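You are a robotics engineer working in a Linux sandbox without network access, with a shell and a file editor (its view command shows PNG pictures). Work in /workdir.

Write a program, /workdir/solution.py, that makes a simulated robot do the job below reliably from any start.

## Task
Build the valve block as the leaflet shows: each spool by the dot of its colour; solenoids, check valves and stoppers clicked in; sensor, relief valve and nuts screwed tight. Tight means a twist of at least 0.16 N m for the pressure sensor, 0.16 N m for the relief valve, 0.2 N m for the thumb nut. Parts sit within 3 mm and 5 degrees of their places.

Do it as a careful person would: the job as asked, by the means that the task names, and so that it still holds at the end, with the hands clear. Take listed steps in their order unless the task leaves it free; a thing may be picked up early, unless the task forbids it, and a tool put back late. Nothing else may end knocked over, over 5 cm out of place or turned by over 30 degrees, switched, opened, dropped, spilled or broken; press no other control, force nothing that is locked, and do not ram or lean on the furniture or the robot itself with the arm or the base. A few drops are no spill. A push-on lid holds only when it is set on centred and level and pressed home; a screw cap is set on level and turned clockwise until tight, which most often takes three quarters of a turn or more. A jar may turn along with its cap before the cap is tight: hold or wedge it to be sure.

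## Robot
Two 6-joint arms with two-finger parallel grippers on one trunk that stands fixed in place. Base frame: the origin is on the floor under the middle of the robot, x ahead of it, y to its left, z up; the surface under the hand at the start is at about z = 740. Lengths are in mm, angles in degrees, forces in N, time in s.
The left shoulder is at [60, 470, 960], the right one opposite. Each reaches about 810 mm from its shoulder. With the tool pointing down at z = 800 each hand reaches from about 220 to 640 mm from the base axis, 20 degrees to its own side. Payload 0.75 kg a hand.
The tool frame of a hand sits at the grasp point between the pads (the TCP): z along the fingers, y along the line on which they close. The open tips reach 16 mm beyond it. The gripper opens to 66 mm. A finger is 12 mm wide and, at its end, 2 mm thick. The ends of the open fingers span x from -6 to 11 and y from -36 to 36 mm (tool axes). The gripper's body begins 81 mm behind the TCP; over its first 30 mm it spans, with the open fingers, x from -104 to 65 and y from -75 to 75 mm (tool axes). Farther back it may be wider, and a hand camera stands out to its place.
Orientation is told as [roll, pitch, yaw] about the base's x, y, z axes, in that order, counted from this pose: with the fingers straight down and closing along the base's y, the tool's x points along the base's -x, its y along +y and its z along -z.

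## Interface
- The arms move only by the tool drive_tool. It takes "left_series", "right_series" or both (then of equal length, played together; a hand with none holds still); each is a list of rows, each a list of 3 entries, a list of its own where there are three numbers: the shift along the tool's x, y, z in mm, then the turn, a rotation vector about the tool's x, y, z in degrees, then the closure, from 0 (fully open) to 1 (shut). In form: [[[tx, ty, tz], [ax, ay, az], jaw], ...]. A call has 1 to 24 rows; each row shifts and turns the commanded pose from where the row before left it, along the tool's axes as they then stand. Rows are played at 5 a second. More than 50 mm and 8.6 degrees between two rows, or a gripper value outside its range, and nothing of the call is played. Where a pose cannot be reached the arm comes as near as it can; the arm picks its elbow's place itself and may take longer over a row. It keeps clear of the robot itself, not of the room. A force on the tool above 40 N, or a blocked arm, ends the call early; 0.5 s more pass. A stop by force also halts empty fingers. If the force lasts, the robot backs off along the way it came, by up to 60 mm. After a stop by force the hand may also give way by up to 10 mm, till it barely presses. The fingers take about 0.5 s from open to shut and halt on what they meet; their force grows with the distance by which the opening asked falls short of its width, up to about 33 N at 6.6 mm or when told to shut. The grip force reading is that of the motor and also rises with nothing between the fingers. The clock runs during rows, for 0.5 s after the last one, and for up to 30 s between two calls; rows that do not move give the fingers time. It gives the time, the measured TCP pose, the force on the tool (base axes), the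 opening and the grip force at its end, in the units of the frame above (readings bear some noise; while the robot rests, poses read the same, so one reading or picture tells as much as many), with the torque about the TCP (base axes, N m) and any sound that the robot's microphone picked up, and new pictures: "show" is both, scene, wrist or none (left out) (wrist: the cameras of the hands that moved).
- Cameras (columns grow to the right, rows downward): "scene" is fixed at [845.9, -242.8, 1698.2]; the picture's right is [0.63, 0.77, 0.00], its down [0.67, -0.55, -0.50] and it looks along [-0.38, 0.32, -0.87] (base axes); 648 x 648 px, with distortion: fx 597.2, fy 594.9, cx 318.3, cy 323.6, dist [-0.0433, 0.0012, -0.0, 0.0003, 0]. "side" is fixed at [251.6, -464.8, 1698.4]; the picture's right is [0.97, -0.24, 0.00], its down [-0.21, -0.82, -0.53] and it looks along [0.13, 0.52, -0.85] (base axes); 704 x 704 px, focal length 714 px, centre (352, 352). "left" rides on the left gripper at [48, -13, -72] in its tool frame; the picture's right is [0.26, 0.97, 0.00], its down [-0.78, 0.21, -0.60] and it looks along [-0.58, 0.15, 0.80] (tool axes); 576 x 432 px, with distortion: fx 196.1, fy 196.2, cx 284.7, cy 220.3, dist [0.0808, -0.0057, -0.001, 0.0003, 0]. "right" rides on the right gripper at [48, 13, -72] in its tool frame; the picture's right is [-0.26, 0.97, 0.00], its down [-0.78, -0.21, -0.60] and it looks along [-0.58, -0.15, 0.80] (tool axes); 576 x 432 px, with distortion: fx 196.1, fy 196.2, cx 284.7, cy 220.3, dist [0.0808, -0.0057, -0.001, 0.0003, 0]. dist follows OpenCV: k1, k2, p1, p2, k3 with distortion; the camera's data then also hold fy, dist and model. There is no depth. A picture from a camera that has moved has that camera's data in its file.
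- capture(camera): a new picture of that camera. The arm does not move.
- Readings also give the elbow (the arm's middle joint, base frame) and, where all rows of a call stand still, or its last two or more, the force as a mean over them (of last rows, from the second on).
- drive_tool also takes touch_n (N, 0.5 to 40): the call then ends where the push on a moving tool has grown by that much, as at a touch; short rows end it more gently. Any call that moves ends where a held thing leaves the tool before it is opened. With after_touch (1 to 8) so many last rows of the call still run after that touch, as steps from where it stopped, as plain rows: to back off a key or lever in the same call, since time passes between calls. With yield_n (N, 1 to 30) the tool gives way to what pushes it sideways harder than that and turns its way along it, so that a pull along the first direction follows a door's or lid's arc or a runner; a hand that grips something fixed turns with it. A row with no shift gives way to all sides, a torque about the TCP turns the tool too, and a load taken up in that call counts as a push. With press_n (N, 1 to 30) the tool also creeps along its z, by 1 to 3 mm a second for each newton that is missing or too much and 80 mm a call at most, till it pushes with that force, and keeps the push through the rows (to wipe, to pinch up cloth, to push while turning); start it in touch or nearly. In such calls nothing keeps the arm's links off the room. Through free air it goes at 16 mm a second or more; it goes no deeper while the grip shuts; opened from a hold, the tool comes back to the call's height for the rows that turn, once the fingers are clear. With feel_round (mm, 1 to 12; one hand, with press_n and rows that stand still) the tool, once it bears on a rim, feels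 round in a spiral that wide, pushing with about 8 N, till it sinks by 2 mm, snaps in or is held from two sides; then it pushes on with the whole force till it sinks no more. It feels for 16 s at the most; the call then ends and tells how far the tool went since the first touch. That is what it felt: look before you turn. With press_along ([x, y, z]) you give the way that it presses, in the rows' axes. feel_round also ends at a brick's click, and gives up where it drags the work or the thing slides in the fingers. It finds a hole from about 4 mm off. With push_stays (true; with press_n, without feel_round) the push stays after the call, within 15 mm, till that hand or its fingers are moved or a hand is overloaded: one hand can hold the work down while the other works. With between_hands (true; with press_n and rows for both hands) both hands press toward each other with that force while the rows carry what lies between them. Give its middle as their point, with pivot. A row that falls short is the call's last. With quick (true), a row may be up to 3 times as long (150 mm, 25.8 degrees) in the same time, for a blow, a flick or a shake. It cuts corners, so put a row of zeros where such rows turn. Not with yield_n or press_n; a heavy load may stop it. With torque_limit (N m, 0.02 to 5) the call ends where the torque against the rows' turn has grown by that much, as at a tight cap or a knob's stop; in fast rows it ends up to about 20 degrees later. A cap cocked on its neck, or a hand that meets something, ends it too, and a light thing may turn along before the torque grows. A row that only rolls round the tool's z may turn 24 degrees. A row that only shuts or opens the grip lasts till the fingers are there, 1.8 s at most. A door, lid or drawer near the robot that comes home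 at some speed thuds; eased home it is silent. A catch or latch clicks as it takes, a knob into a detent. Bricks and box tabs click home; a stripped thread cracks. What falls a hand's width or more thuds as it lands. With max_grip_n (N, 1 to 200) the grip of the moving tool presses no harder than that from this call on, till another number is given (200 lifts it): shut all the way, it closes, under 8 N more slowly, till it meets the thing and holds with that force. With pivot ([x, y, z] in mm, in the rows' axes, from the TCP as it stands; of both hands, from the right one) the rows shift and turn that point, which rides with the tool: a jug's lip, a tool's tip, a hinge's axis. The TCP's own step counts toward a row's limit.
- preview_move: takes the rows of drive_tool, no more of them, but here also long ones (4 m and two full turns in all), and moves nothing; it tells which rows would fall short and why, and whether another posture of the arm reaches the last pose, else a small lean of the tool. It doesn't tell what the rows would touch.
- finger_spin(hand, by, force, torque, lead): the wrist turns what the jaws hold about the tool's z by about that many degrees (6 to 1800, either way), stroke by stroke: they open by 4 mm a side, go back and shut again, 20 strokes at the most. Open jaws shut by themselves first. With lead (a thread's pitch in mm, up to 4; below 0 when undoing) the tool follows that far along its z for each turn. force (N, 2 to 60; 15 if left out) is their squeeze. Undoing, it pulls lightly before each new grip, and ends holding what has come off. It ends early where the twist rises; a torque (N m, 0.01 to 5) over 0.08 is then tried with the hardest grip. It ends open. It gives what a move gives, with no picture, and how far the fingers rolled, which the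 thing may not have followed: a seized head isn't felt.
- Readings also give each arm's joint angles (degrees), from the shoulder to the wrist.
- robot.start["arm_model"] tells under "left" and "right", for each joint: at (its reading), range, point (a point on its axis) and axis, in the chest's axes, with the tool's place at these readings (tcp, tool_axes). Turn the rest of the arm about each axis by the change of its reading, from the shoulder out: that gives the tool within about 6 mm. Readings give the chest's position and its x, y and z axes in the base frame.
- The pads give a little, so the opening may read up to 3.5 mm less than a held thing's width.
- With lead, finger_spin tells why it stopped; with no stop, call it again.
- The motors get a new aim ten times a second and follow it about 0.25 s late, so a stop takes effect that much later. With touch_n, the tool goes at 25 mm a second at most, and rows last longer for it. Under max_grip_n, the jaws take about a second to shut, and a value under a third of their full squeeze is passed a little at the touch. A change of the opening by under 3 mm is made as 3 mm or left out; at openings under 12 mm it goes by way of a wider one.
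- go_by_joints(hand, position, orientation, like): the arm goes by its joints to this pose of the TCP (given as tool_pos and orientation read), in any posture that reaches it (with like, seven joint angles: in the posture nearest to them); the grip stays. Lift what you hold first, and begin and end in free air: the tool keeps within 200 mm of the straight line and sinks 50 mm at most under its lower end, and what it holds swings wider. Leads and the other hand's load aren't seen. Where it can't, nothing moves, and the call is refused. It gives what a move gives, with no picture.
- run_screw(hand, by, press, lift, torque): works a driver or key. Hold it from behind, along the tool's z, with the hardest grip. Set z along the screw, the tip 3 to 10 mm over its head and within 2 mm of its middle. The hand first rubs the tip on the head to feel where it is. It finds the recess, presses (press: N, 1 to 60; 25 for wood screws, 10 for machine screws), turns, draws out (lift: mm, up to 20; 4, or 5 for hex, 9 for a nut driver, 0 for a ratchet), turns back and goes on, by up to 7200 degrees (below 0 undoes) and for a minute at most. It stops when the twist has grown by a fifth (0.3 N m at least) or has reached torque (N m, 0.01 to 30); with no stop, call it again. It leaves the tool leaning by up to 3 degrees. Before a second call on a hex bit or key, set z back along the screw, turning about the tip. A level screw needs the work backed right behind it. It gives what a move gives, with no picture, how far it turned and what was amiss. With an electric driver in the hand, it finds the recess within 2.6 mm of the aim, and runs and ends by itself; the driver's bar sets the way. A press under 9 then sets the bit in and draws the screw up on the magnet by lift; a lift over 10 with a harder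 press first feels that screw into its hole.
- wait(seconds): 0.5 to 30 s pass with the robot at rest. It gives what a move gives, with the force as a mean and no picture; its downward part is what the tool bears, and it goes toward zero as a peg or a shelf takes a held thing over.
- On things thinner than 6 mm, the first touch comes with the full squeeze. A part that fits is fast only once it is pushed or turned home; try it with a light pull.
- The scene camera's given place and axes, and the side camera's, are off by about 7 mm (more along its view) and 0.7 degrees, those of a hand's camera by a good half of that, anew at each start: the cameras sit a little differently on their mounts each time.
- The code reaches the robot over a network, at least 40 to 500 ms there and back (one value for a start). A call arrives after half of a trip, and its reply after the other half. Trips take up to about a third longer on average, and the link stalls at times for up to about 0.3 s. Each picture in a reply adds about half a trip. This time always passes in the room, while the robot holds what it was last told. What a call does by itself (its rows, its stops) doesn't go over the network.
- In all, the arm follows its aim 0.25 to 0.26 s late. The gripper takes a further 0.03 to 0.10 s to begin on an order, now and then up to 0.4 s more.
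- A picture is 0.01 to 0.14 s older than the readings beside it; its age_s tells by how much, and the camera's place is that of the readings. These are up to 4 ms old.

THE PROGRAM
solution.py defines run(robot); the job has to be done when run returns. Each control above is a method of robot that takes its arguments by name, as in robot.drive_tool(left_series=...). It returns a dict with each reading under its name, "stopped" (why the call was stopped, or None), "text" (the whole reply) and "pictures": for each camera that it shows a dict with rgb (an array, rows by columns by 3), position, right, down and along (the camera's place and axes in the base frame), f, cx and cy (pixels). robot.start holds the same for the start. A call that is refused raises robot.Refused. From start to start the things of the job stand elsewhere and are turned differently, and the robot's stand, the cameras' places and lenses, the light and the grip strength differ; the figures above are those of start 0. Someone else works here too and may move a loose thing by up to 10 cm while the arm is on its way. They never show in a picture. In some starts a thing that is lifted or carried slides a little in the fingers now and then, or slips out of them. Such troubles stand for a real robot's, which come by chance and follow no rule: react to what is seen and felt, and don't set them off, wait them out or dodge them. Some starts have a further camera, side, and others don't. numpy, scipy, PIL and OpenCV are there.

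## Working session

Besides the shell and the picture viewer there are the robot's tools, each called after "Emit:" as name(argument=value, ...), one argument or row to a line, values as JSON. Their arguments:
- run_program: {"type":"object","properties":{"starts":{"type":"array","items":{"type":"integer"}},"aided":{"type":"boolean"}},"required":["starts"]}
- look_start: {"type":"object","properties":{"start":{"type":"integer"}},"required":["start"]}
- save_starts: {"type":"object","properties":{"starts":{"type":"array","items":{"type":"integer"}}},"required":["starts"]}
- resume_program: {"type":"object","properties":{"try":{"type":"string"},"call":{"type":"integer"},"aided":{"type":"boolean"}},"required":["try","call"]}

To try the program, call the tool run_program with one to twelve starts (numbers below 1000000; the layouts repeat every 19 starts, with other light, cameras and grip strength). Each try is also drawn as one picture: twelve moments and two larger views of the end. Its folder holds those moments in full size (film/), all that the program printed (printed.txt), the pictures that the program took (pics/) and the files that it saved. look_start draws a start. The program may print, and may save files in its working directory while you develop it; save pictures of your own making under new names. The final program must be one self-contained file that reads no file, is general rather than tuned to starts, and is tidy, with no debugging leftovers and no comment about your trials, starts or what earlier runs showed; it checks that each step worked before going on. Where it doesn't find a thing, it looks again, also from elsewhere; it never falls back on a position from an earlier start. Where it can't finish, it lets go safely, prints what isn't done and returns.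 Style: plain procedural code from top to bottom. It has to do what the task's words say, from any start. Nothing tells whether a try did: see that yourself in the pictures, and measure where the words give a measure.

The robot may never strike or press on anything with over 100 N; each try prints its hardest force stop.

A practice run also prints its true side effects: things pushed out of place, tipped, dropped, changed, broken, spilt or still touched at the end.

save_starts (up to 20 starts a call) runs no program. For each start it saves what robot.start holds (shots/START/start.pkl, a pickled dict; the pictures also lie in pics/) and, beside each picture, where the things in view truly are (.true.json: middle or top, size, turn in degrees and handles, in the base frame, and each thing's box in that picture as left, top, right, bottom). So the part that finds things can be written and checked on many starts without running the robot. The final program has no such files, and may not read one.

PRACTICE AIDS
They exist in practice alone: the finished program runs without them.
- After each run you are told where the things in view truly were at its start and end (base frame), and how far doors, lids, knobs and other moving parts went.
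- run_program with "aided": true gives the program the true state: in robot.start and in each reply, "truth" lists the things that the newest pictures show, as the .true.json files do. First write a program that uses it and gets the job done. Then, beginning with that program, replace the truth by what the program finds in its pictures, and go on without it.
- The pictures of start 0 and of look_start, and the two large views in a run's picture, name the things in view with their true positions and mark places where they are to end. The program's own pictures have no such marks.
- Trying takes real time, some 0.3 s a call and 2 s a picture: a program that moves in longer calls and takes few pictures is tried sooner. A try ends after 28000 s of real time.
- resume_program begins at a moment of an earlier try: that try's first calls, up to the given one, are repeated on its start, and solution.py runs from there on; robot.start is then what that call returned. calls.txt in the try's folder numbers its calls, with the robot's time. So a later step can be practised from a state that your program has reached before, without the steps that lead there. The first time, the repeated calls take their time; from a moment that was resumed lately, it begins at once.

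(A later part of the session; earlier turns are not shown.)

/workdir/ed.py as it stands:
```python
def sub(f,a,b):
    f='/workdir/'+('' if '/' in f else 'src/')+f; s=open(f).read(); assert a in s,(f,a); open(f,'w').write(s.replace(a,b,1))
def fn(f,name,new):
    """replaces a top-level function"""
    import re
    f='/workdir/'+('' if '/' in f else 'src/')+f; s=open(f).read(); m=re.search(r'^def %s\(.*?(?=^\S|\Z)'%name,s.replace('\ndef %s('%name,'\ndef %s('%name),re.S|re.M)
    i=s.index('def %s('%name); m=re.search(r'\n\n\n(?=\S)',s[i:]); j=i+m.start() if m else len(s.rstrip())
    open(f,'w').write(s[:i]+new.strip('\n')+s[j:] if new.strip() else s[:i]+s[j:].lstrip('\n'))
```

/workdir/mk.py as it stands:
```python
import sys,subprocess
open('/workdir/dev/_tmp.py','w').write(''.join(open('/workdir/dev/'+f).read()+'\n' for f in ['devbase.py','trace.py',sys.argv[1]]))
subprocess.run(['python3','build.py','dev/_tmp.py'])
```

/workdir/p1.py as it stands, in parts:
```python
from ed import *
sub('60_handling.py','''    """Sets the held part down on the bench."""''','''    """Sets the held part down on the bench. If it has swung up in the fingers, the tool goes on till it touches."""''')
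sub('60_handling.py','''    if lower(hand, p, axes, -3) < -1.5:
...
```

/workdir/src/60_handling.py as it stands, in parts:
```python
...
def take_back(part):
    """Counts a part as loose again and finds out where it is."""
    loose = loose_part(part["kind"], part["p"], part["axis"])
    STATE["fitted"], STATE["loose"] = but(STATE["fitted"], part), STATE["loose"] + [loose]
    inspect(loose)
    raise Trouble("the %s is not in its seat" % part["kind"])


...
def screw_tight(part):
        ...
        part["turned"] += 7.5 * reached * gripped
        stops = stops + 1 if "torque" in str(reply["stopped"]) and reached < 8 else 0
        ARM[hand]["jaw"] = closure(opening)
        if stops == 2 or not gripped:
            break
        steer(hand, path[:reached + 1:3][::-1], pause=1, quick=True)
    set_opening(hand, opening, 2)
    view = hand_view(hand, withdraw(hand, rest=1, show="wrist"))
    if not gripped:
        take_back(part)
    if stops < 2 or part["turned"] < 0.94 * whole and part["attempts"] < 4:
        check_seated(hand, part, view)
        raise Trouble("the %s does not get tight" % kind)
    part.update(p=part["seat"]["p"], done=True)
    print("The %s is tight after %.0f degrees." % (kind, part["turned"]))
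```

```bash
cd /workdir; cat endview.py; python3 endview.py 042; tail -150 runs/042_start139/calls.txt | cut -c1-170 | head -150
```

```text
import sys, glob, json, numpy as np
from PIL import Image, ImageDraw
blocks={0:(445,100),1:(495,50),2:(445,-100),3:(495,150),4:(395,-150),5:(445,200),6:(445,100),7:(495,-50),8:(445,100),9:(495,50),10:(445,-200),11:(445,100),12:(445,100),13:(445,-200),14:(445,100),15:(445,0),16:(445,-100),17:(445,-100),18:(445,100)}
run=sys.argv[1]
dirs=sorted(glob.glob(f'runs/{run}_start*'))
W,H=400,300
out=Image.new('RGB',(W*4,H*((len(dirs)+3)//4)))
for i,d in enumerate(dirs):
    s=int(d.split('start')[1]); bx,by=blocks[s%19]
    best=None
    for j in sorted(glob.glob(d+'/pics/*.json'),key=lambda p:int(p.split('/')[-1].split('_')[0]))[-5:]:
        c=json.load(open(j))
        if 'scene' in j or 'side' in j: continue
        def pr(p):
            v=np.array(p)-c['position']; z=v@c['along']
            return c['cx']+c['f']*(v@c['right'])/z, c['cy']+c['f']*(v@c['down'])/z
        pts=np.array([pr((bx-28,by+y,z)) for y in (-105,105) for z in (785,835)])
        if pts[:,0].min()>0 and pts[:,0].max()<576 and pts[:,1].min()>0 and pts[:,1].max()<400: best=(j,pts)
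    if best is None: continue
    j,pts=best
    im=Image.open(j[:-5]+'.png').convert('RGB')
    m=pts.mean(0); w=max(np.ptp(pts[:,0])*1.15,np.ptp(pts[:,1])*1.15*4/3)
    im=im.crop((int(m[0]-w/2),int(m[1]-w*3/8),int(m[0]+w/2),int(m[1]+w*3/8))).resize((W,H),Image.LANCZOS)
    ImageDraw.Draw(im).text((4,4),f'{s} {j.split("/")[-1]}',fill=(255,255,0))
    out.paste(im,(W*(i%4),H*(i//4)))
out.save(f'/tmp/end_{run}.png')
out=Image.new('RGB',(W*4,H*((len(dirs)+3)//4)))
for i,d in enumerate(dirs):
    im=Image.open(d+'/film.png').convert('RGB')
    f=sorted(glob.glob(d+'/film/*.png'))[-1]
    im=Image.open(f).convert('RGB')
    s=int(d.split('start')[1]); bx,by=blocks[s%19]
    c=json.load(open(d+'/pics/000_scene.json'))
    v=np.array([bx,by,800])-c['position']; z=v@c['along']
    k=400/648
    u,vv=120+k*(c['cx']+c['f']*(v@c['right'])/z), k*(c['cy']+c['f']*(v@c['down'])/z)
    im=im.crop((int(u-64),int(vv-48),int(u+64),int(vv+48))).resize((W,H),Image.LANCZOS)
    ImageDraw.Draw(im).text((4,4),f'{s}',fill=(255,255,0))
    out.paste(im,(W*(i%4),H*(i//4)))
out.save(f'/tmp/ends_{run}.png')
356 802.5 s drive_tool
357 806.3 s drive_tool
358 807.4 s drive_tool
359 809.4 s drive_tool
360 812.0 s drive_tool
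361 814.8 s drive_tool
362 817.6 s go_by_joints
363 820.1 s drive_tool
364 822.5 s drive_tool
365 825.0 s drive_tool
366 828.8 s drive_tool
367 831.1 s drive_tool
368 832.7 s drive_tool
369 835.2 s drive_tool
370 837.6 s drive_tool
371 840.4 s drive_tool
372 842.3 s drive_tool
373 845.3 s drive_tool
374 847.0 s drive_tool
375 850.6 s drive_tool
376 854.3 s drive_tool
377 858.3 s drive_tool
378 859.9 s drive_tool
379 861.8 s drive_tool
380 863.6 s drive_tool
381 866.8 s drive_tool
382 869.5 s drive_tool
383 871.5 s drive_tool
384 878.9 s drive_tool
385 881.5 s drive_tool
386 885.6 s drive_tool
387 891.0 s drive_tool
388 893.3 s drive_tool
389 895.5 s drive_tool
390 898.6 s drive_tool
391 900.6 s drive_tool
392 903.0 s drive_tool
393 905.3 s drive_tool
394 908.9 s drive_tool
395 911.2 s drive_tool
396 913.0 s drive_tool
397 916.5 s drive_tool
398 919.5 s drive_tool
399 922.0 s drive_tool
400 924.8 s drive_tool
401 926.4 s drive_tool
402 933.3 s drive_tool
403 935.4 s drive_tool
404 938.4 s drive_tool
405 941.0 s drive_tool
406 942.9 s drive_tool
407 945.7 s drive_tool
408 948.8 s drive_tool
409 953.8 s drive_tool
410 956.2 s drive_tool
411 959.6 s drive_tool
412 962.8 s drive_tool
413 964.7 s drive_tool
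414 966.5 s drive_tool
415 968.3 s drive_tool
416 970.1 s drive_tool
417 972.2 s drive_tool
418 975.9 s drive_tool
419 982.8 s drive_tool
420 986.6 s drive_tool
421 989.1 s drive_tool
422 991.3 s drive_tool
423 994.6 s drive_tool
424 996.0 s drive_tool
425 998.5 s drive_tool
426 1002.2 s drive_tool
427 1004.0 s drive_tool
428 1005.6 s drive_tool
429 1008.1 s drive_tool
430 1012.1 s drive_tool
431 1017.8 s drive_tool
432 1019.6 s drive_tool
433 1021.6 s drive_tool
434 1024.0 s drive_tool
435 1025.9 s drive_tool
436 1031.9 s drive_tool
437 1033.5 s drive_tool
438 1036.2 s drive_tool
439 1038.4 s drive_tool
440 1040.7 s drive_tool
441 1045.5 s drive_tool
442 1047.3 s drive_tool
443 1049.6 s drive_tool
444 1052.2 s drive_tool
445 1054.5 s drive_tool
446 1056.6 s drive_tool
447 1060.4 s drive_tool
448 1062.2 s drive_tool
449 1064.0 s drive_tool
450 1066.1 s drive_tool
451 1068.5 s drive_tool
452 1070.3 s drive_tool
453 1075.1 s drive_tool
454 1076.9 s drive_tool
455 1079.2 s drive_tool
456 1082.0 s drive_tool
457 1084.5 s drive_tool
458 1086.7 s drive_tool
459 1089.6 s drive_tool
460 1091.2 s drive_tool
461 1094.4 s drive_tool
462 1095.9 s drive_tool
463 1098.7 s drive_tool
464 1100.5 s drive_tool
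465 1105.6 s drive_tool
466 1107.3 s drive_tool
467 1109.7 s drive_tool
468 1112.1 s drive_tool
469 1119.3 s drive_tool
470 1121.0 s drive_tool
471 1123.4 s drive_tool
472 1125.5 s drive_tool
473 1128.1 s drive_tool
474 1131.0 s drive_tool
475 1133.4 s drive_tool
476 1138.9 s drive_tool
477 1141.4 s drive_tool
478 1143.3 s drive_tool
479 1147.8 s drive_tool
480 1150.2 s drive_tool
481 1151.8 s drive_tool
482 1154.5 s drive_tool
483 1156.9 s drive_tool
484 1158.7 s drive_tool
485 1161.0 s drive_tool
486 1167.0 s drive_tool
487 1168.7 s drive_tool
488 1170.3 s drive_tool
489 1173.2 s drive_tool
490 1175.6 s drive_tool
491 1178.7 s drive_tool
492 1181.1 s drive_tool
493 1184.2 s drive_tool
494 1187.3 s drive_tool
495 1189.5 s drive_tool
496 1192.1 s drive_tool
497 1195.3 s drive_tool
498 1198.0 s drive_tool
499 1200.8 s drive_tool
500 1203.5 s drive_tool
501 1205.3 s drive_tool
502 1207.2 s drive_tool
503 1212.6 s drive_tool
504 1214.6 s drive_tool
505 1223.5 s drive_tool
```

View /tmp/end_042.png

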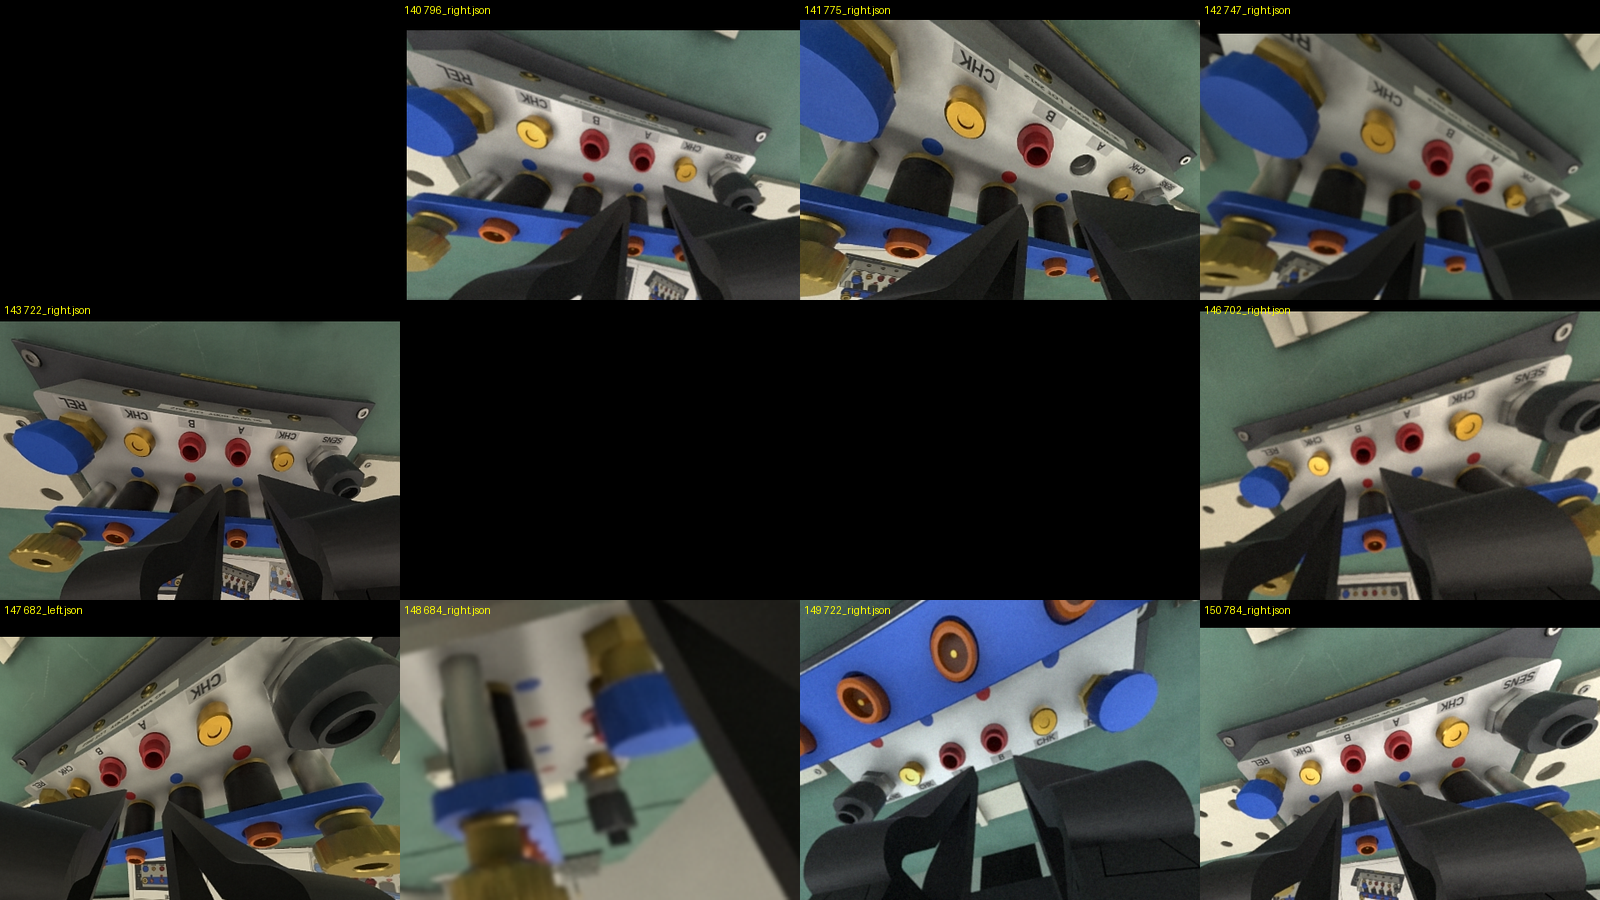

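```bash
cd /workdir; ls runs/042_start139/pics/*.png | tail -22 | tr '\n' ' '; cat sheet.py; sed -n 60,200p src/55_looking.py
```

```text
runs/042_start139/pics/536_right.png runs/042_start139/pics/537_right.png runs/042_start139/pics/538_right.png runs/042_start139/pics/539_right.png runs/042_start139/pics/540_right.png runs/042_start139/pics/541_right.png runs/042_start139/pics/543_right.png runs/042_start139/pics/544_right.png runs/042_start139/pics/545_right.png runs/042_start139/pics/546_right.png runs/042_start139/pics/547_right.png runs/042_start139/pics/548_right.png runs/042_start139/pics/549_right.png runs/042_start139/pics/551_left.png runs/042_start139/pics/552_left.png runs/042_start139/pics/553_left.png runs/042_start139/pics/554_left.png runs/042_start139/pics/555_left.png runs/042_start139/pics/556_left.png runs/042_start139/pics/557_left.png runs/042_start139/pics/558_left.png runs/042_start139/pics/560_left.png import sys,glob,json
from PIL import Image, ImageDraw
d,a,b=sys.argv[1],int(sys.argv[2]),int(sys.argv[3])
fs=[f for f in sorted(glob.glob(f'runs/{d}/pics/*.png'),key=lambda p:int(p.split('/')[-1].split('_')[0])) if a<=int(f.split('/')[-1].split('_')[0])<=b][:int(sys.argv[4]) if len(sys.argv)>4 else 16]
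W,H=384,288
out=Image.new('RGB',(W*4,H*((len(fs)+3)//4)))
for i,f in enumerate(fs):
    im=Image.open(f).convert('RGB').resize((W,H)); c=json.load(open(f[:-4]+'.json'))
    ImageDraw.Draw(im).text((4,4),f.split('/')[-1]+str([round(x) for x in c['position']]),fill=(255,255,0))
    out.paste(im,(W*(i%4),H*(i//4)))
out.save('/tmp/sheet.png')
                reply = steer(hand, [posture(hand, np.array([340.0, side * y, 1000]), tool_axes(0))], 2, show="wrist")
                found.append(find_fixture(hand_view(hand, reply), "block"))
            steer(hand, [park_posture(hand)])
    STATE["fixture"]["block"] = max(found, key=lambda option: option[0])[1]
    if any([sight(view, "block", 3) for view in fixed]):
        calibrate()
    STATE["heights"] = height_map()
    return fixed


def unlike_postures(hand, target, count):
    """Postures for looking at a place that differ as much as may be, the plainest first."""
    q = look_postures(hand, target, lofty_maps(), (200, 260))[0]
    q = q[(slack(hand, q) > 6) & (np.abs(q[:, 5]) < 130) & (np.abs(q[:, 3]) < 75)]
    chosen = [q[np.abs(q[:, 3:] - [0, 80, 0]).sum(1).argmin()]] if len(q) else []
    for _ in range(count - 1 if len(q) else 0):
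        chosen.append(q[np.min([np.linalg.norm((q - other) * [1, 2, 1, 1, 1, 0.5], axis=1) for other in chosen], 0).argmax()])
    return chosen


def sight_fixtures(view, degrees):
    return any([sight(view, name, degrees) for name, pose in STATE["fixture"].items() if in_picture(view, project(view, pose[:3]), 20)])


def calibrate_arm(hand, tray, views):
    """Learns an arm's errors from pictures of the block and of the tray on its side, which it adds to the views."""
    sightings = 0
    for name, count in (("block", 5), (tray, 2)):
        if name not in STATE["fixture"]:
            likely = on_fixture("block", FIXTURES[name]["likely"])
            STATE["fixture"][name] = max((find_fixture(view, name, likely) for view in views), key=lambda option: option[0])[1]
        options = unlike_postures(hand, STATE["fixture"][name][:3], count + 4)
        planned = options[:1] + sorted(options[1:count], key=lambda q: q[5])
        for k, q in enumerate(planned + options[count:]):
            if k < count or sightings < 4:
                views.append(view_from(hand, q, lofty_maps()))
                if sight_fixtures(views[-1], 10 if sightings < 1 else 5 if sightings < 4 else 3):
                    sightings += 1
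                    calibrate()
        if sightings < 3:
            raise Trouble("the block could not be made out")
        ARM[hand]["calibrated"] = True
        for view in views:
            place_view(view)
    STATE["lens"][hand] = {name: views[-1][name] for name in ("rgb", "f", "centre", "dist", "hidden")}


def bench_spots():
    """Places all over the bench where a part could be."""
    (low, high), block = STATE["bench"], STATE["fixture"]["block"]
    xs, ys = np.arange(STAND_FRONT + 20, block[0] + 290, 40), np.arange(block[1] - 560, block[1] + 561, 40)
    spots = np.stack(np.meshgrid(xs, ys, [0.0]), -1).reshape(-1, 3)
    spots[:, 2] = height_at(STATE["heights"], spots) + 12
    return spots[(spots[:, 2] < block[2] + 14) & (spots[:, :2] > low).all(1) & (spots[:, :2] < high).all(1)]


def shows(hand, p, axes, spots):
    """How well a hand's camera shows some spots from each of many poses, from 0 to 0.6."""
    lens, way = STATE["lens"][hand], (spots - p[:, None]).astype(np.float32)
    uv, distance = pixels(lens, way @ axes.astype(np.float32)), np.linalg.norm(way, axis=2)
    good = in_picture(lens, uv, 15) & ~unseen(lens, uv) & (way[..., 2] < -0.5 * distance)
    for rise in (12, 26, 42):
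        passed = spots + way * (rise / np.minimum(way[..., 2:], -1))
        good &= passed[..., 2] > height_at(STATE["heights"], passed)
    return 0.6 * good * np.clip((480 - distance) / 220, 0, 1)


def sweep(spots, count, least, views=()):
    """Takes up to so many pictures, till each spot is shown from two sides or little more is to be gained."""
    maps, options, chosen, need = lofty_maps(), {}, {hand: [] for hand in SIDE}, np.ones(len(spots))
    for view in views:
        if view["camera"] in SIDE:
            need *= 1 - shows(view["camera"], view["p"][None], view["axes"][None], spots)[0]
    for hand, side in SIDE.items():
        x, y, yaw, pitch = STATE["random"].uniform([220, -150, -180, -30], [680, 720, 180, 25], (1500, 4)).T
        q = posture(hand, np.column_stack([x, y * side, 0 * x + TABLE_Z + 165]), tool_axes(yaw, pitch))
        q = q[(slack(hand, q) > 5) & (np.abs(q[:, 5]) < 110)]
        q = q[arm_clearance(hand, maps, q, finger_points(FULL_OPENING)[:, ::2]) >= MARGINS[-1]]
        options[hand] = q, shows(hand, *camera_pose(hand, q - ARM[hand]["error"][:6], ARM[hand]["error"]), spots)
    for _ in range(count):
        gain, k, hand = max((gains.max(), gains.argmax(), hand) for hand in SIDE for gains in [options[hand][1] @ need ** 2])
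        if gain > least:
            chosen[hand].append(options[hand][0][k])
            need *= 1 - options[hand][1][k]
    fresh = []
    for hand in sorted(SIDE, key=lambda hand: -np.abs(joints_now(hand) - park_posture(hand)).max()):
        for _ in range(len(chosen[hand])):
            nearest = np.argmin([np.abs(q - joints_now(hand)).max() for q in chosen[hand]])
            fresh.append(view_from(hand, chosen[hand].pop(nearest), maps))
    return fresh


def dot_colour(views, y):
    place, redness = on_fixture("block", [DOT_X, y, 0]), 0.0
    for view in best_views(views, place, 5):
        red, _, blue = sample(view["rgb"], project(view, place + ring(6) * 2)).mean(0) * STATE["gain"][view["camera"]]
        redness += (red - blue) / (red + blue + 1)
    return "red" if redness > 0 else "blue"


def survey():
    """Calibrates the arms and finds the fixtures, the dots' colours and the parts."""
    views = find_block()
    for hand, tray in (("left", "short tray"), ("right", "long tray")):
        calibrate_arm(hand, tray, views)
    balance_colours(views)
    find_bench(views)
    fresh = sweep(bench_spots(), 14, 2.0, views)
    for view in fresh + [view for view in views if view["camera"] not in SIDE]:
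        sight_fixtures(view, 1 if view["camera"] in SIDE else 3)
    calibrate()
    views = [view for view in views + fresh if any(seen["camera"] == view["camera"] for seen in STATE["sightings"])]
    for view in views:
        place_view(view)
    balance_colours(views)
    find_bench(views)
    STATE["dots"] = {y: dot_colour(views, y) + " spool" for y in BORE_Y}
    STATE["counts"].update({kind: list(STATE["dots"].values()).count(kind) for kind in ("red spool", "blue spool")})
    add_parts(views, ["strap"])
    for strap in STATE["loose"]:
        if strap["p"][2] > TABLE_Z + 12:
            STATE["rest"] = np.append(strap["p"] - UP * STRAP_THICKNESS / 2, STATE["fixture"]["block"][3])
            STATE["heights"] = height_map()
    for view in views:
        view.pop("evidence", None)
    add_parts(views, COUNTS)


# ---------------------------------------------------------------- keeping track of the parts

def loose_part(kind, p, axis, share=0.6):
    return {"kind": kind, "p": p, "axis": axis, "share": share, "sure": False}


def set_in(seat, clicked=False):
    """A part as it stands in its seat before it is screwed down or pressed home."""
    kind = seat["kind"]
    return {**seat, "p": raised_to(seat, THREADS[kind][1]) if kind in THREADS else seat["p"], "seat": seat,
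            "done": clicked if kind in CLICKING else kind not in THREADS, "turned": 0.0, "attempts": 0}
```

```bash
cd /workdir; ls runs/042_start139/pics/*.png | sed 's/.*\///' | sort -n | tr '\n' ' '; echo; sed -n 200,300p src/55_looking.py; grep -n "THREADS\|^FITS" -A3 src/00_head.py; grep -n "def rated" -A22 src/*.py
```

```text
000_left.png 000_right.png 000_scene.png 000_side.png 006_scene.png 007_side.png 008_left.png 010_left.png 012_left.png 016_left.png 017_left.png 019_left.png 021_left.png 024_right.png 026_right.png 028_right.png 030_right.png 031_right.png 033_right.png 035_right.png 037_right.png 039_right.png 040_right.png 041_right.png 044_left.png 045_left.png 047_left.png 048_left.png 051_left.png 052_left.png 074_left.png 077_left.png 078_left.png 098_left.png 101_left.png 102_left.png 120_left.png 122_left.png 124_left.png 144_left.png 146_left.png 147_left.png 166_left.png 168_left.png 169_left.png 172_left.png 189_left.png 193_left.png 194_left.png 213_left.png 215_left.png 216_left.png 235_left.png 237_left.png 238_left.png 256_left.png 259_right.png 260_right.png 278_right.png 349_right.png 351_right.png 352_right.png 370_right.png 408_left.png 409_left.png 410_left.png 412_left.png 413_left.png 414_left.png 415_left.png 416_left.png 417_left.png 418_left.png 419_left.png 420_left.png 421_left.png 422_left.png 424_left.png 425_left.png 427_right.png 428_right.png 429_right.png 430_right.png 431_right.png 432_right.png 433_right.png 434_right.png 435_right.png 436_right.png 437_right.png 439_right.png 440_right.png 442_left.png 443_left.png 444_left.png 445_left.png 446_left.png 447_left.png 448_left.png 449_left.png 450_left.png 451_left.png 452_left.png 453_left.png 454_left.png 455_left.png 457_left.png 458_left.png 459_left.png 460_left.png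 461_left.png 462_left.png 464_right.png 465_right.png 466_right.png 467_right.png 468_right.png 469_right.png 470_right.png 471_right.png 472_right.png 473_right.png 475_right.png 476_right.png 477_right.png 478_right.png 480_left.png 481_left.png 482_left.png 483_left.png 485_left.png 486_left.png 487_left.png 488_left.png 489_left.png 490_left.png 491_left.png 492_left.png 493_left.png 494_left.png 496_left.png 497_left.png 498_left.png 499_left.png 501_right.png 502_right.png 503_right.png 504_right.png 505_right.png 506_right.png 507_right.png 508_right.png 509_right.png 510_right.png 511_right.png 512_right.png 514_left.png 515_left.png 516_left.png 517_left.png 518_left.png 519_left.png 521_left.png 522_left.png 523_left.png 524_left.png 525_left.png 526_left.png 527_left.png 528_left.png 529_left.png 530_left.png 532_left.png 533_left.png 535_right.png 536_right.png 537_right.png 538_right.png 539_right.png 540_right.png 541_right.png 543_right.png 544_right.png 545_right.png 546_right.png 547_right.png 548_right.png 549_right.png 551_left.png 552_left.png 553_left.png 554_left.png 555_left.png 556_left.png 557_left.png 558_left.png 560_left.png 

def of_kind(parts, kind):
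    return [part for part in parts if part["kind"] == kind]


def but(parts, *left_out):
    return [part for part in parts if not any(part is other for other in left_out)]


def still_to_fit(kind):
    return STATE["counts"][kind] - len(of_kind(STATE["fitted"], kind))


def seats_of(kind):
    return of_kind(STATE["seats"], kind)


def empty(seats):
    return but(seats, *[part["seat"] for part in STATE["fitted"]])


def lacking(kind):
    return len(of_kind(STATE["loose"], kind)) < still_to_fit(kind)


def is_loose(part):
    return any(other is part for other in STATE["loose"])


def forget(part):
    STATE["loose"] = but(STATE["loose"], part)
    STATE["last seen"][part["kind"]] = part["p"]


def hollowness(part, views):
    """From -1 to 1: how clearly the views show a stopper's upper end dark and hollow and its lower end solid."""
    total, weights, circle = 0.0, 0.3, ring(12)[:, :2] @ np.array(square_to(part["axis"]))
    for view in views:
        facing = unit(view["p"] - part["p"]) @ part["axis"]
        end = part["p"] + part["axis"] * np.sign(facing) * half_length(part["kind"])
        uv = project(view, end + np.array([2.5 * circle, 6.5 * circle]))
        middle, rim = sample(view["rgb"], uv)[..., 0] + 10.0
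        free = view["free"].take(pixel_index(view, uv[0])).all()
        weight = np.clip(abs(facing) * 3 - 0.8, 0, 1) * free * view["f"][0] / np.linalg.norm(view["p"] - end)
        total += weight * np.sign(facing) * np.clip(np.log(np.percentile(rim, 70) / np.median(middle)) * 4 - 1, -1, 1)
        weights += weight
    return total / weights


def measure(part, views, others):
    """A part fitted anew to some views; a squat one is tried in all the ways in which it can rest."""
    kind, views = part["kind"], [free_pixels(view, others) for view in views]
    axes = [part["axis"]] + ([UP, -UP] + list(ring(6)) if kind in ("nut", "stopper") else [])
    options = [climb(kind, part["p"][None], axis[None], views, (2, 1.5, 1, 0.5)) for axis in axes]
    if kind == "stopper":
        options = [refine(option, views) for option in options]
        options += [rated({**option, "axis": -option["axis"]}, views) for option in options]
        new = max(options, key=lambda option: option["share"] * option["seen"] + 0.1 * hollowness(option, views)
                  + 0.025 * option["axis"] @ (part["axis"] + UP) - 0.5 * oddness(kind, option["p"][None], option["axis"][None])[0])
    else:
        new = refine(max(options, key=lambda option: option["merit"]), views)
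    may_lean = kind == "relief valve" and floor_under(new["p"]) > TABLE_Z + 14  # its thin stem has play in a pocket
    if abs(new["axis"][2]) > 0.985 and not may_lean:
        new["axis"] = UP * np.sign(new["axis"][2])
    return {**new, "views": views}


def add_parts(views, kinds, doubtful=(), centre=np.zeros(3), reach=np.inf):
    """Adds to the loose parts what some views show near a place. Of a kind that has too many, the least sure go."""
    loose, whole = STATE["loose"], np.isinf(reach)
    wanted = {kind: 0 for kind in COUNTS}
    wanted.update({kind: still_to_fit(kind) - sum(whole or part["sure"] for part in of_kind(loose, kind)) for kind in kinds})
    found = find_parts(views, loose + STATE["fitted"], wanted, doubtful, centre, reach)
    for part in found:
        new = measure(part, part["views"], but(loose + STATE["fitted"] + found, part))
        if new["seen"] > 0.25 and new["share"] > (0.2 if lacking(new["kind"]) else 0.55):
            STATE["loose"] = STATE["loose"] + [loose_part(new["kind"], new["p"], new["axis"], new["share"])]
    for kind in kinds:
        ranked = sorted(of_kind(STATE["loose"], kind),
                        key=lambda part: -part["share"] - part["sure"] - (np.linalg.norm(part["p"] - centre) < reach))
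        STATE["loose"] = but(STATE["loose"], *ranked[still_to_fit(kind):])


def review(views, target):
    """Brings a loose part and its neighbours up to date from close views. The part is forgotten unless they show it."""
    doubtful, dropped, centre, reach = [], [], target["p"], 75.0
    for part in sorted(STATE["loose"], key=lambda part: np.linalg.norm(part["p"] - centre)):
        near = best_views(views, part["p"], 4)
        if part is not target and (np.linalg.norm(part["p"][:2] - centre[:2]) > reach or not near):
            continue
        new = measure(part, near, but(STATE["loose"] + STATE["fitted"], part)) if near else {"seen": 0.0}
        if new["seen"] > 0.25 and new["share"] > 0.4:
            if len(near) > 1 or part is target:
                part.update(p=new["p"], axis=new["axis"], share=new["share"], sure=True)
        elif new["seen"] > 0.25 or part is target:
            forget(part)
            dropped.append(part)
            doubtful += [new] * int(new["seen"] > 0.25)
    known = list(STATE["loose"])
    add_parts(views, COUNTS, doubtful, centre, reach + 90 * bool(dropped))
    for new in but(STATE["loose"], *known):
106:FITS = {"red spool": (-9, -28, -37), "blue spool": (-9, -28, -37), "solenoid": (11, -9, -9), "strap": (62, 41, 40),
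107-        "nut": (62, 57, 47.5), "strainer": (0, -24, -36.5), "sensor": (10, -3, -8), "relief valve": (0, -15.5, -20),
108-        "check valve": (0, -18, -18), "stopper": (0, -10, -10)}
109-# The height of a second edge on which a part may catch.
--
113:THREADS = {"nut": (2130, 55), "sensor": (1080, -3.5), "relief valve": (1060, -15.5)}
114-TIGHTENING_TORQUE = 0.27
115-
116-ARM = {}
src/40_parts.py:415:def rated(part, views):
src/40_parts.py-416-    """A part with the share of it that looks right in some views, and how much of it they could show."""
src/40_parts.py-417-    shown, possible = match(part["kind"], part["p"][None], part["axis"][None], views)
src/40_parts.py-418-    return {**part, "share": shown[0] / max(possible[0], 1.0), "seen": possible[0] / (template(part["kind"])[2].mean() * 110)}
src/40_parts.py-419-
src/40_parts.py-420-
```

View /tmp/ends_042.png

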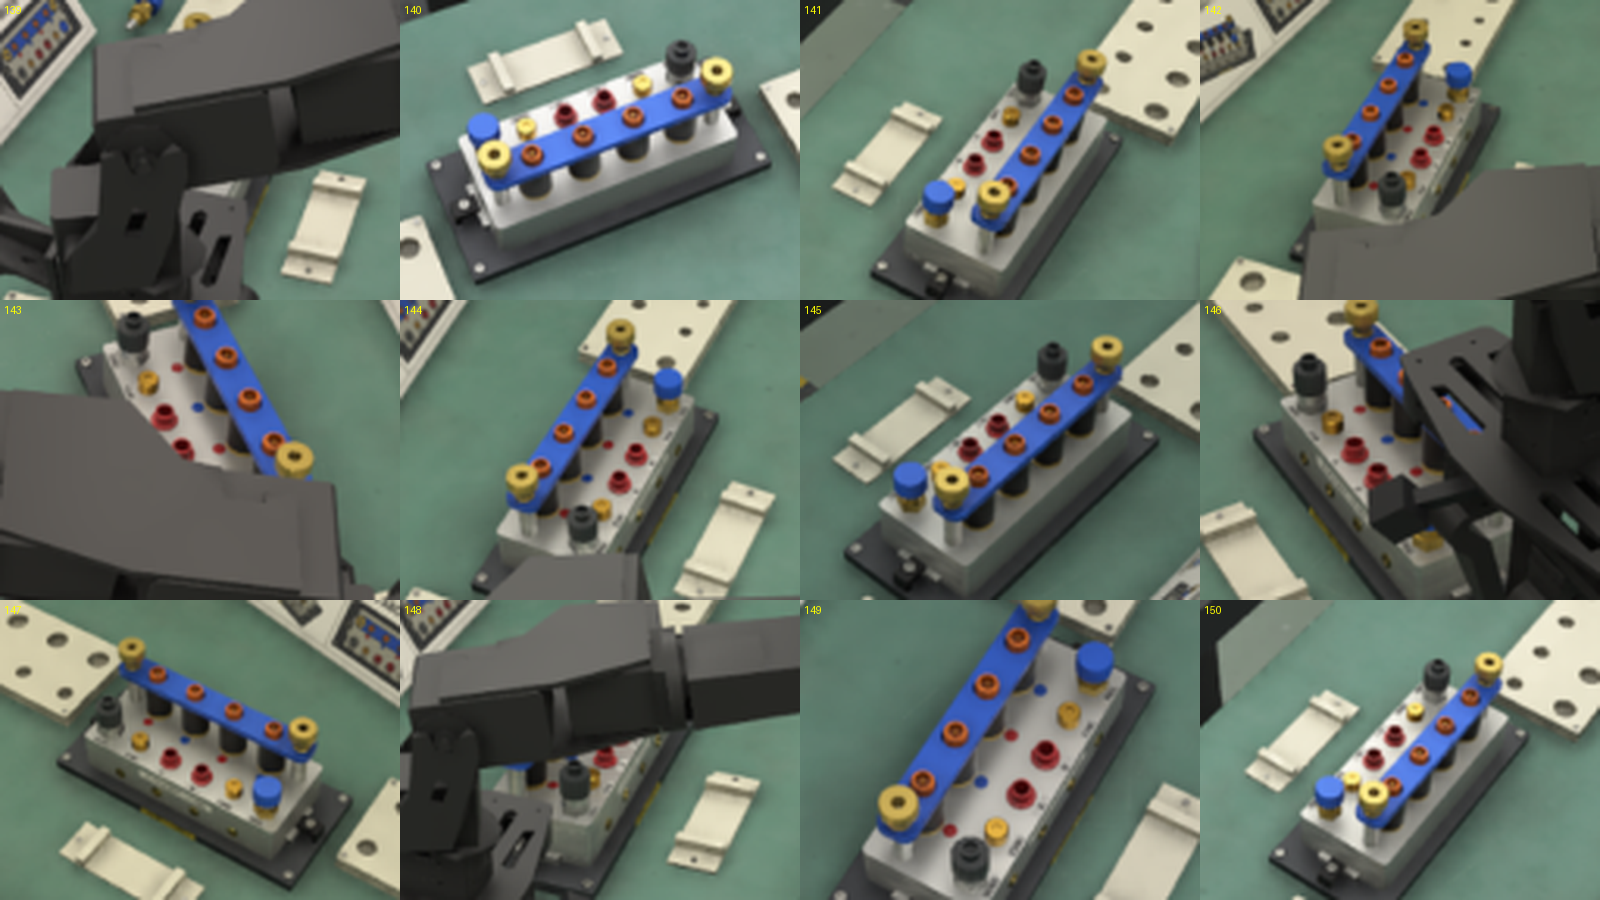

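```bash
cd /workdir; python3 sheet.py 042_start139 349 412 8; sed -n 300,380p src/55_looking.py; cat runs/042_start139/printed.txt; sed -n 318,362p runs/042_start139/calls.txt | awk '{printf "%s:%s%s ", $1,$2,($4=="drive_tool"?"":"G")}'; echo; sed -n 215,320p runs/042_start139/calls.txt | awk '{printf "%s:%s%s ", $1,$2,($4=="drive_tool"?"":"G")}'
```

```text
    for new in but(STATE["loose"], *known):
        for old in of_kind(dropped, new["kind"]):
            if np.linalg.norm(old["p"] - new["p"]) < 15 and is_loose(new) and not is_loose(old):
                old.update(new, sure=old is target or len(best_views(views, new["p"], 2)) > 1)
                STATE["loose"] = but(STATE["loose"], new) + [old]


def look_from_aside(hand, part, eyes, next_q):
    """A picture of a part that adds the most to those from some places."""
    q, eye = look_postures(hand, part["p"], obstacles(part), (150, 190, 240))
    if not len(q):
        return []
    toward = eye - part["p"]
    alike = sum(np.maximum(50 - angle_between(toward, other - part["p"]), 0) for other in eyes)
    askew = np.abs(np.abs(angle_between(toward, part["axis"]) - 90) - 45 * (part["kind"] == "stopper"))
    cost = alike + np.linalg.norm(toward, axis=1) / 4 + np.abs(q - next_q).max(1) / 6 + askew / 3
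    return [view_from(hand, q[(cost + STATE["random"].random(len(q)) * 6).argmin()], obstacles())]


def inspect(part):
    """Looks at a part from two sides with the hand that comes closer."""
    views = []
    for hand in sorted(list(SIDE) * 3, key=lambda hand: np.linalg.norm(STATE["shoulder"][hand] - part["p"])):
        if len(best_views(views, part["p"], 2)) < 2:
            views += look_from_aside(hand, part, [view["p"] for view in views], joints_now(hand))
    review(views, part)
    STATE["looks"] = views if is_loose(part) else []


def search(kind):
    """Looks for a missing part round the place where it was last, also in the holes there, and then all over the bench."""
    spots, last = bench_spots(), STATE["last seen"].pop(kind, None)
    STATE["looks"] = []
    if last is not None:
        views = sweep(spots[np.linalg.norm(spots[:, :2] - last[:2], axis=1) < 150], 5, 0.7)
        for part in map(set_in, empty(seats_of(kind)) if FITS[kind][1] < -20 or kind == "nut" else ()):
            in_front = [other for other in STATE["loose"] + STATE["fitted"] if other["p"][2] > part["p"][2] - half_length(kind)]
            near = [free_pixels(view, in_front) for view in best_views(views, part["p"] + UP * (half_length(kind) - 4), 4)]
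            if len(near) > 1 and lacking(kind) and min(rated(part, [view])["share"] for view in near) > 0.3:
                STATE["fitted"].append(part)
        add_parts(views, COUNTS, (), last, 220)
    if lacking(kind) and STATE["searches"] < 8:
        STATE["searches"] += 1
        views, unsure = sweep(spots, 20, 1.5), [part for part in STATE["loose"] if not part["sure"] and part["kind"] != "strap"]
        STATE["loose"] = but(STATE["loose"], *unsure)
        add_parts(views, COUNTS)
        for part in unsure:
            if lacking(part["kind"]) and not any(overlap(part, other) for other in STATE["loose"]):
                STATE["loose"] = STATE["loose"] + [part]
The nut is tight after 2438 degrees.
Trying again: the nut is not in its seat
Not done: nut, strainer, sensor, relief valve, check valve, check valve, stopper, stopper
318:678.6 319:679.8 320:681.0 321:681.8 322:682.6 323:683.7 324:685.7 325:690.9 326:694.8 327:696.6 328:698.5 329:700.5 330:702.1 331:702.9 332:703.7 333:707.1 334:711.7 335:715.2 336:719.0 337:722.8 338:726.7 339:730.1 340:733.6 341:737.4 342:741.1 343:744.4 344:748.5 345:752.3 346:755.9 347:762.3 348:765.7 349:769.7 350:775.8 351:779.2 352:782.8 353:788.8 354:792.2 355:796.4 356:802.5 357:806.3 358:807.4 359:809.4 360:812.0 361:814.8 362:817.6G 
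215:482.0 216:483.2 217:485.2 218:486.5G 219:489.9 220:493.1 221:497.6 222:500.0 223:501.6 224:503.0 225:504.8 226:506.8 227:508.6 228:510.6 229:512.6 230:514.2 231:515.4 232:516.2 233:517.3 234:518.5 235:519.3 236:520.1 237:521.2 238:523.2 239:525.3 240:527.1 241:529.1 242:530.6 243:531.4 244:533.2 245:535.2 246:537.0 247:539.0 248:540.8 249:542.8 250:544.7 251:546.7 252:548.5 253:550.5 254:552.4 255:554.2 256:556.0 257:558.0 258:559.8 259:561.9 260:563.6 261:565.8 262:567.6 263:569.4 264:571.2 265:573.4 266:575.1 267:577.2 268:579.0 269:581.0 270:582.8 271:584.6 272:586.5 273:588.5 274:590.3 275:592.3 276:594.2 277:596.3 278:598.1 279:599.9 280:601.9 281:604.1 282:605.9 283:607.7 284:609.7 285:611.7 286:613.4 287:615.4 288:618.8 289:620.6 290:624.0 291:626.0 292:629.4 293:631.3 294:634.7 295:636.7 296:640.1 297:641.9 298:643.3 299:644.1G 300:645.3 301:646.7 302:647.5G 303:648.7 304:650.7 305:651.8G 306:654.8 307:658.1 308:660.8 309:662.3 310:663.7 311:665.5 312:669.6 313:671.4 314:673.4 315:675.4 316:676.4 317:677.6 318:678.6 319:679.8 320:681.0 
```

View /tmp/sheet.png

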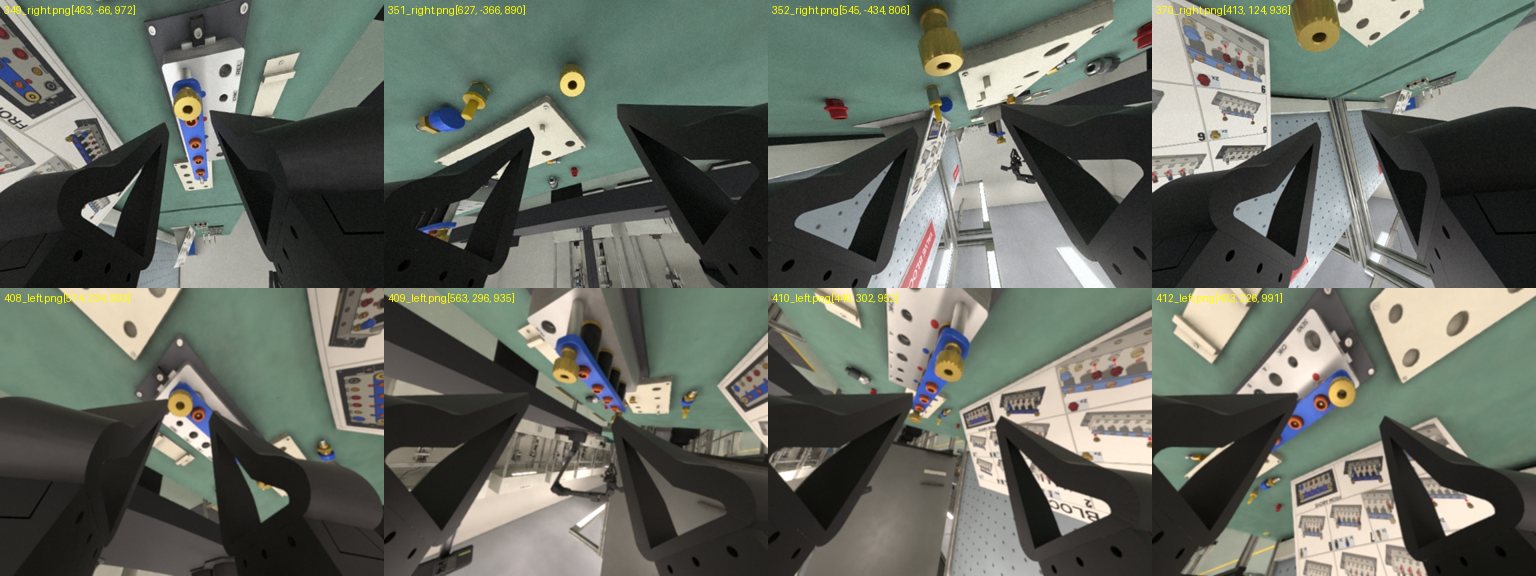

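```bash
cd /workdir; python3 - <<'E'
from ed import *
sub('60_handling.py','''    if not gripped:
        take_back(part)
''','''    if not gripped and (part["turned"] < whole / 2 or part["attempts"] > 3):
        take_back(part)
''')
E
cat > dev/e35.py <<'E'
_steps = do_step
def do_step(seats):
    return seats[0]['kind'] != 'check valve' and _steps(seats)
E
python3 mk.py e35.py; grep -n '"nut"' src/00_head.py
```

```text
87:    "nut": {"stack": ((9, 8.5, "brass"), (12, 11, "brass"), (26, 13, "brass")), "holes": (4.5, 4.5)},
98:COUNTS = {"red spool": 2, "blue spool": 2, "solenoid": 4, "strap": 1, "nut": 2, "strainer": 1, "sensor": 1,
102:         "strap": (9, 108, 84, 132, 46, 170), "nut": (7, 20, 15), "strainer": (9, 40, 14), "sensor": (6, 39, 18),
107:        "nut": (62, 57, 47.5), "strainer": (0, -24, -36.5), "sensor": (10, -3, -8), "relief valve": (0, -15.5, -20),
113:THREADS = {"nut": (2130, 55), "sensor": (1080, -3.5), "relief valve": (1060, -15.5)}
```

Emit:
run_program(
  starts=[139],
)

```text
start 139: the program ran to its end; ended at 1173 s after 561 calls; force stops 0; side effects: none; picture: runs/043_start139/film.png
truly, at the start (base frame, mm): red spool middle [353.0, 356.0, 764.0], turned -17.0 degrees; blue spool middle [372.0, 556.0, 764.0], turned -135.0 degrees; red spool middle [388.0, 295.0, 764.0], turned -86.0 degrees; blue spool middle [361.0, 409.0, 764.0], turned 171.0 degrees; oil strainer middle [590.0, -241.0, 763.0], turned 7.0 degrees; retaining strap middle [320.0, 100.0, 758.0], turned -90.0 degrees; shift solenoid middle [367.0, 231.0, 754.0], turned 88.0 degrees; shift solenoid middle [581.0, 360.0, 754.0], turned -48.0 degrees; shift solenoid middle [584.0, 302.0, 754.0], turned -31.0 degrees; shift solenoid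 middle [314.0, 284.0, 754.0], turned 77.0 degrees; check valve middle [458.0, -130.0, 759.0], turned -90.0 degrees; port stopper middle [338.0, -223.0, 751.0], turned -70.0 degrees; thumb nut middle [396.0, -126.0, 753.0], turned -20.0 degrees; check valve middle [416.0, -214.0, 748.0], turned -135.0 degrees; port stopper middle [702.0, -274.0, 751.0], turned -106.0 degrees; thumb nut middle [555.0, -338.0, 753.0], turned 18.0 degrees
truly, at the end (base frame, mm): red spool middle [467.0, 78.0, 784.0], turned -40.0 degrees; blue spool middle [467.0, 122.0, 784.0], turned 174.0 degrees; red spool middle [467.0, 166.0, 784.0], turned -145.0 degrees; blue spool middle [467.0, 34.0, 784.0], turned -65.0 degrees; oil strainer middle [417.0, 190.0, 784.0], turned -18.0 degrees; retaining strap middle [467.0, 100.0, 840.0], turned -90.0 degrees; shift solenoid middle [467.0, 122.0, 820.0], turned 112.0 degrees; shift solenoid middle [467.0, 34.0, 820.0], turned 117.0 degrees; shift solenoid middle [467.0, 166.0, 820.0], turned 30.0 degrees; shift solenoid middle [467.0, 78.0, 820.0], turned -150.0 degrees; check valve middle [458.0, -130.0, 759.0], turned -90.0 degrees; port stopper middle [338.0, -223.0, 751.0], turned -70.0 degrees; thumb nut middle [467.0, 4.0, 857.0], turned -34.0 degrees; check valve middle [416.0, -214.0, 748.0], turned -135.0 degrees; port stopper middle [702.0, -274.0, 751.0], turned -106.0 degrees; thumb nut middle [467.0, 196.0, 857.0], turned -32.0 degrees
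The nut is tight after 2400 degrees.
The nut is tight after 2220 degrees.
The sensor is tight after 1102 degrees.
The relief valve is tight after 1080 degrees.
Not done: check valve, check valve, stopper, stopper
```

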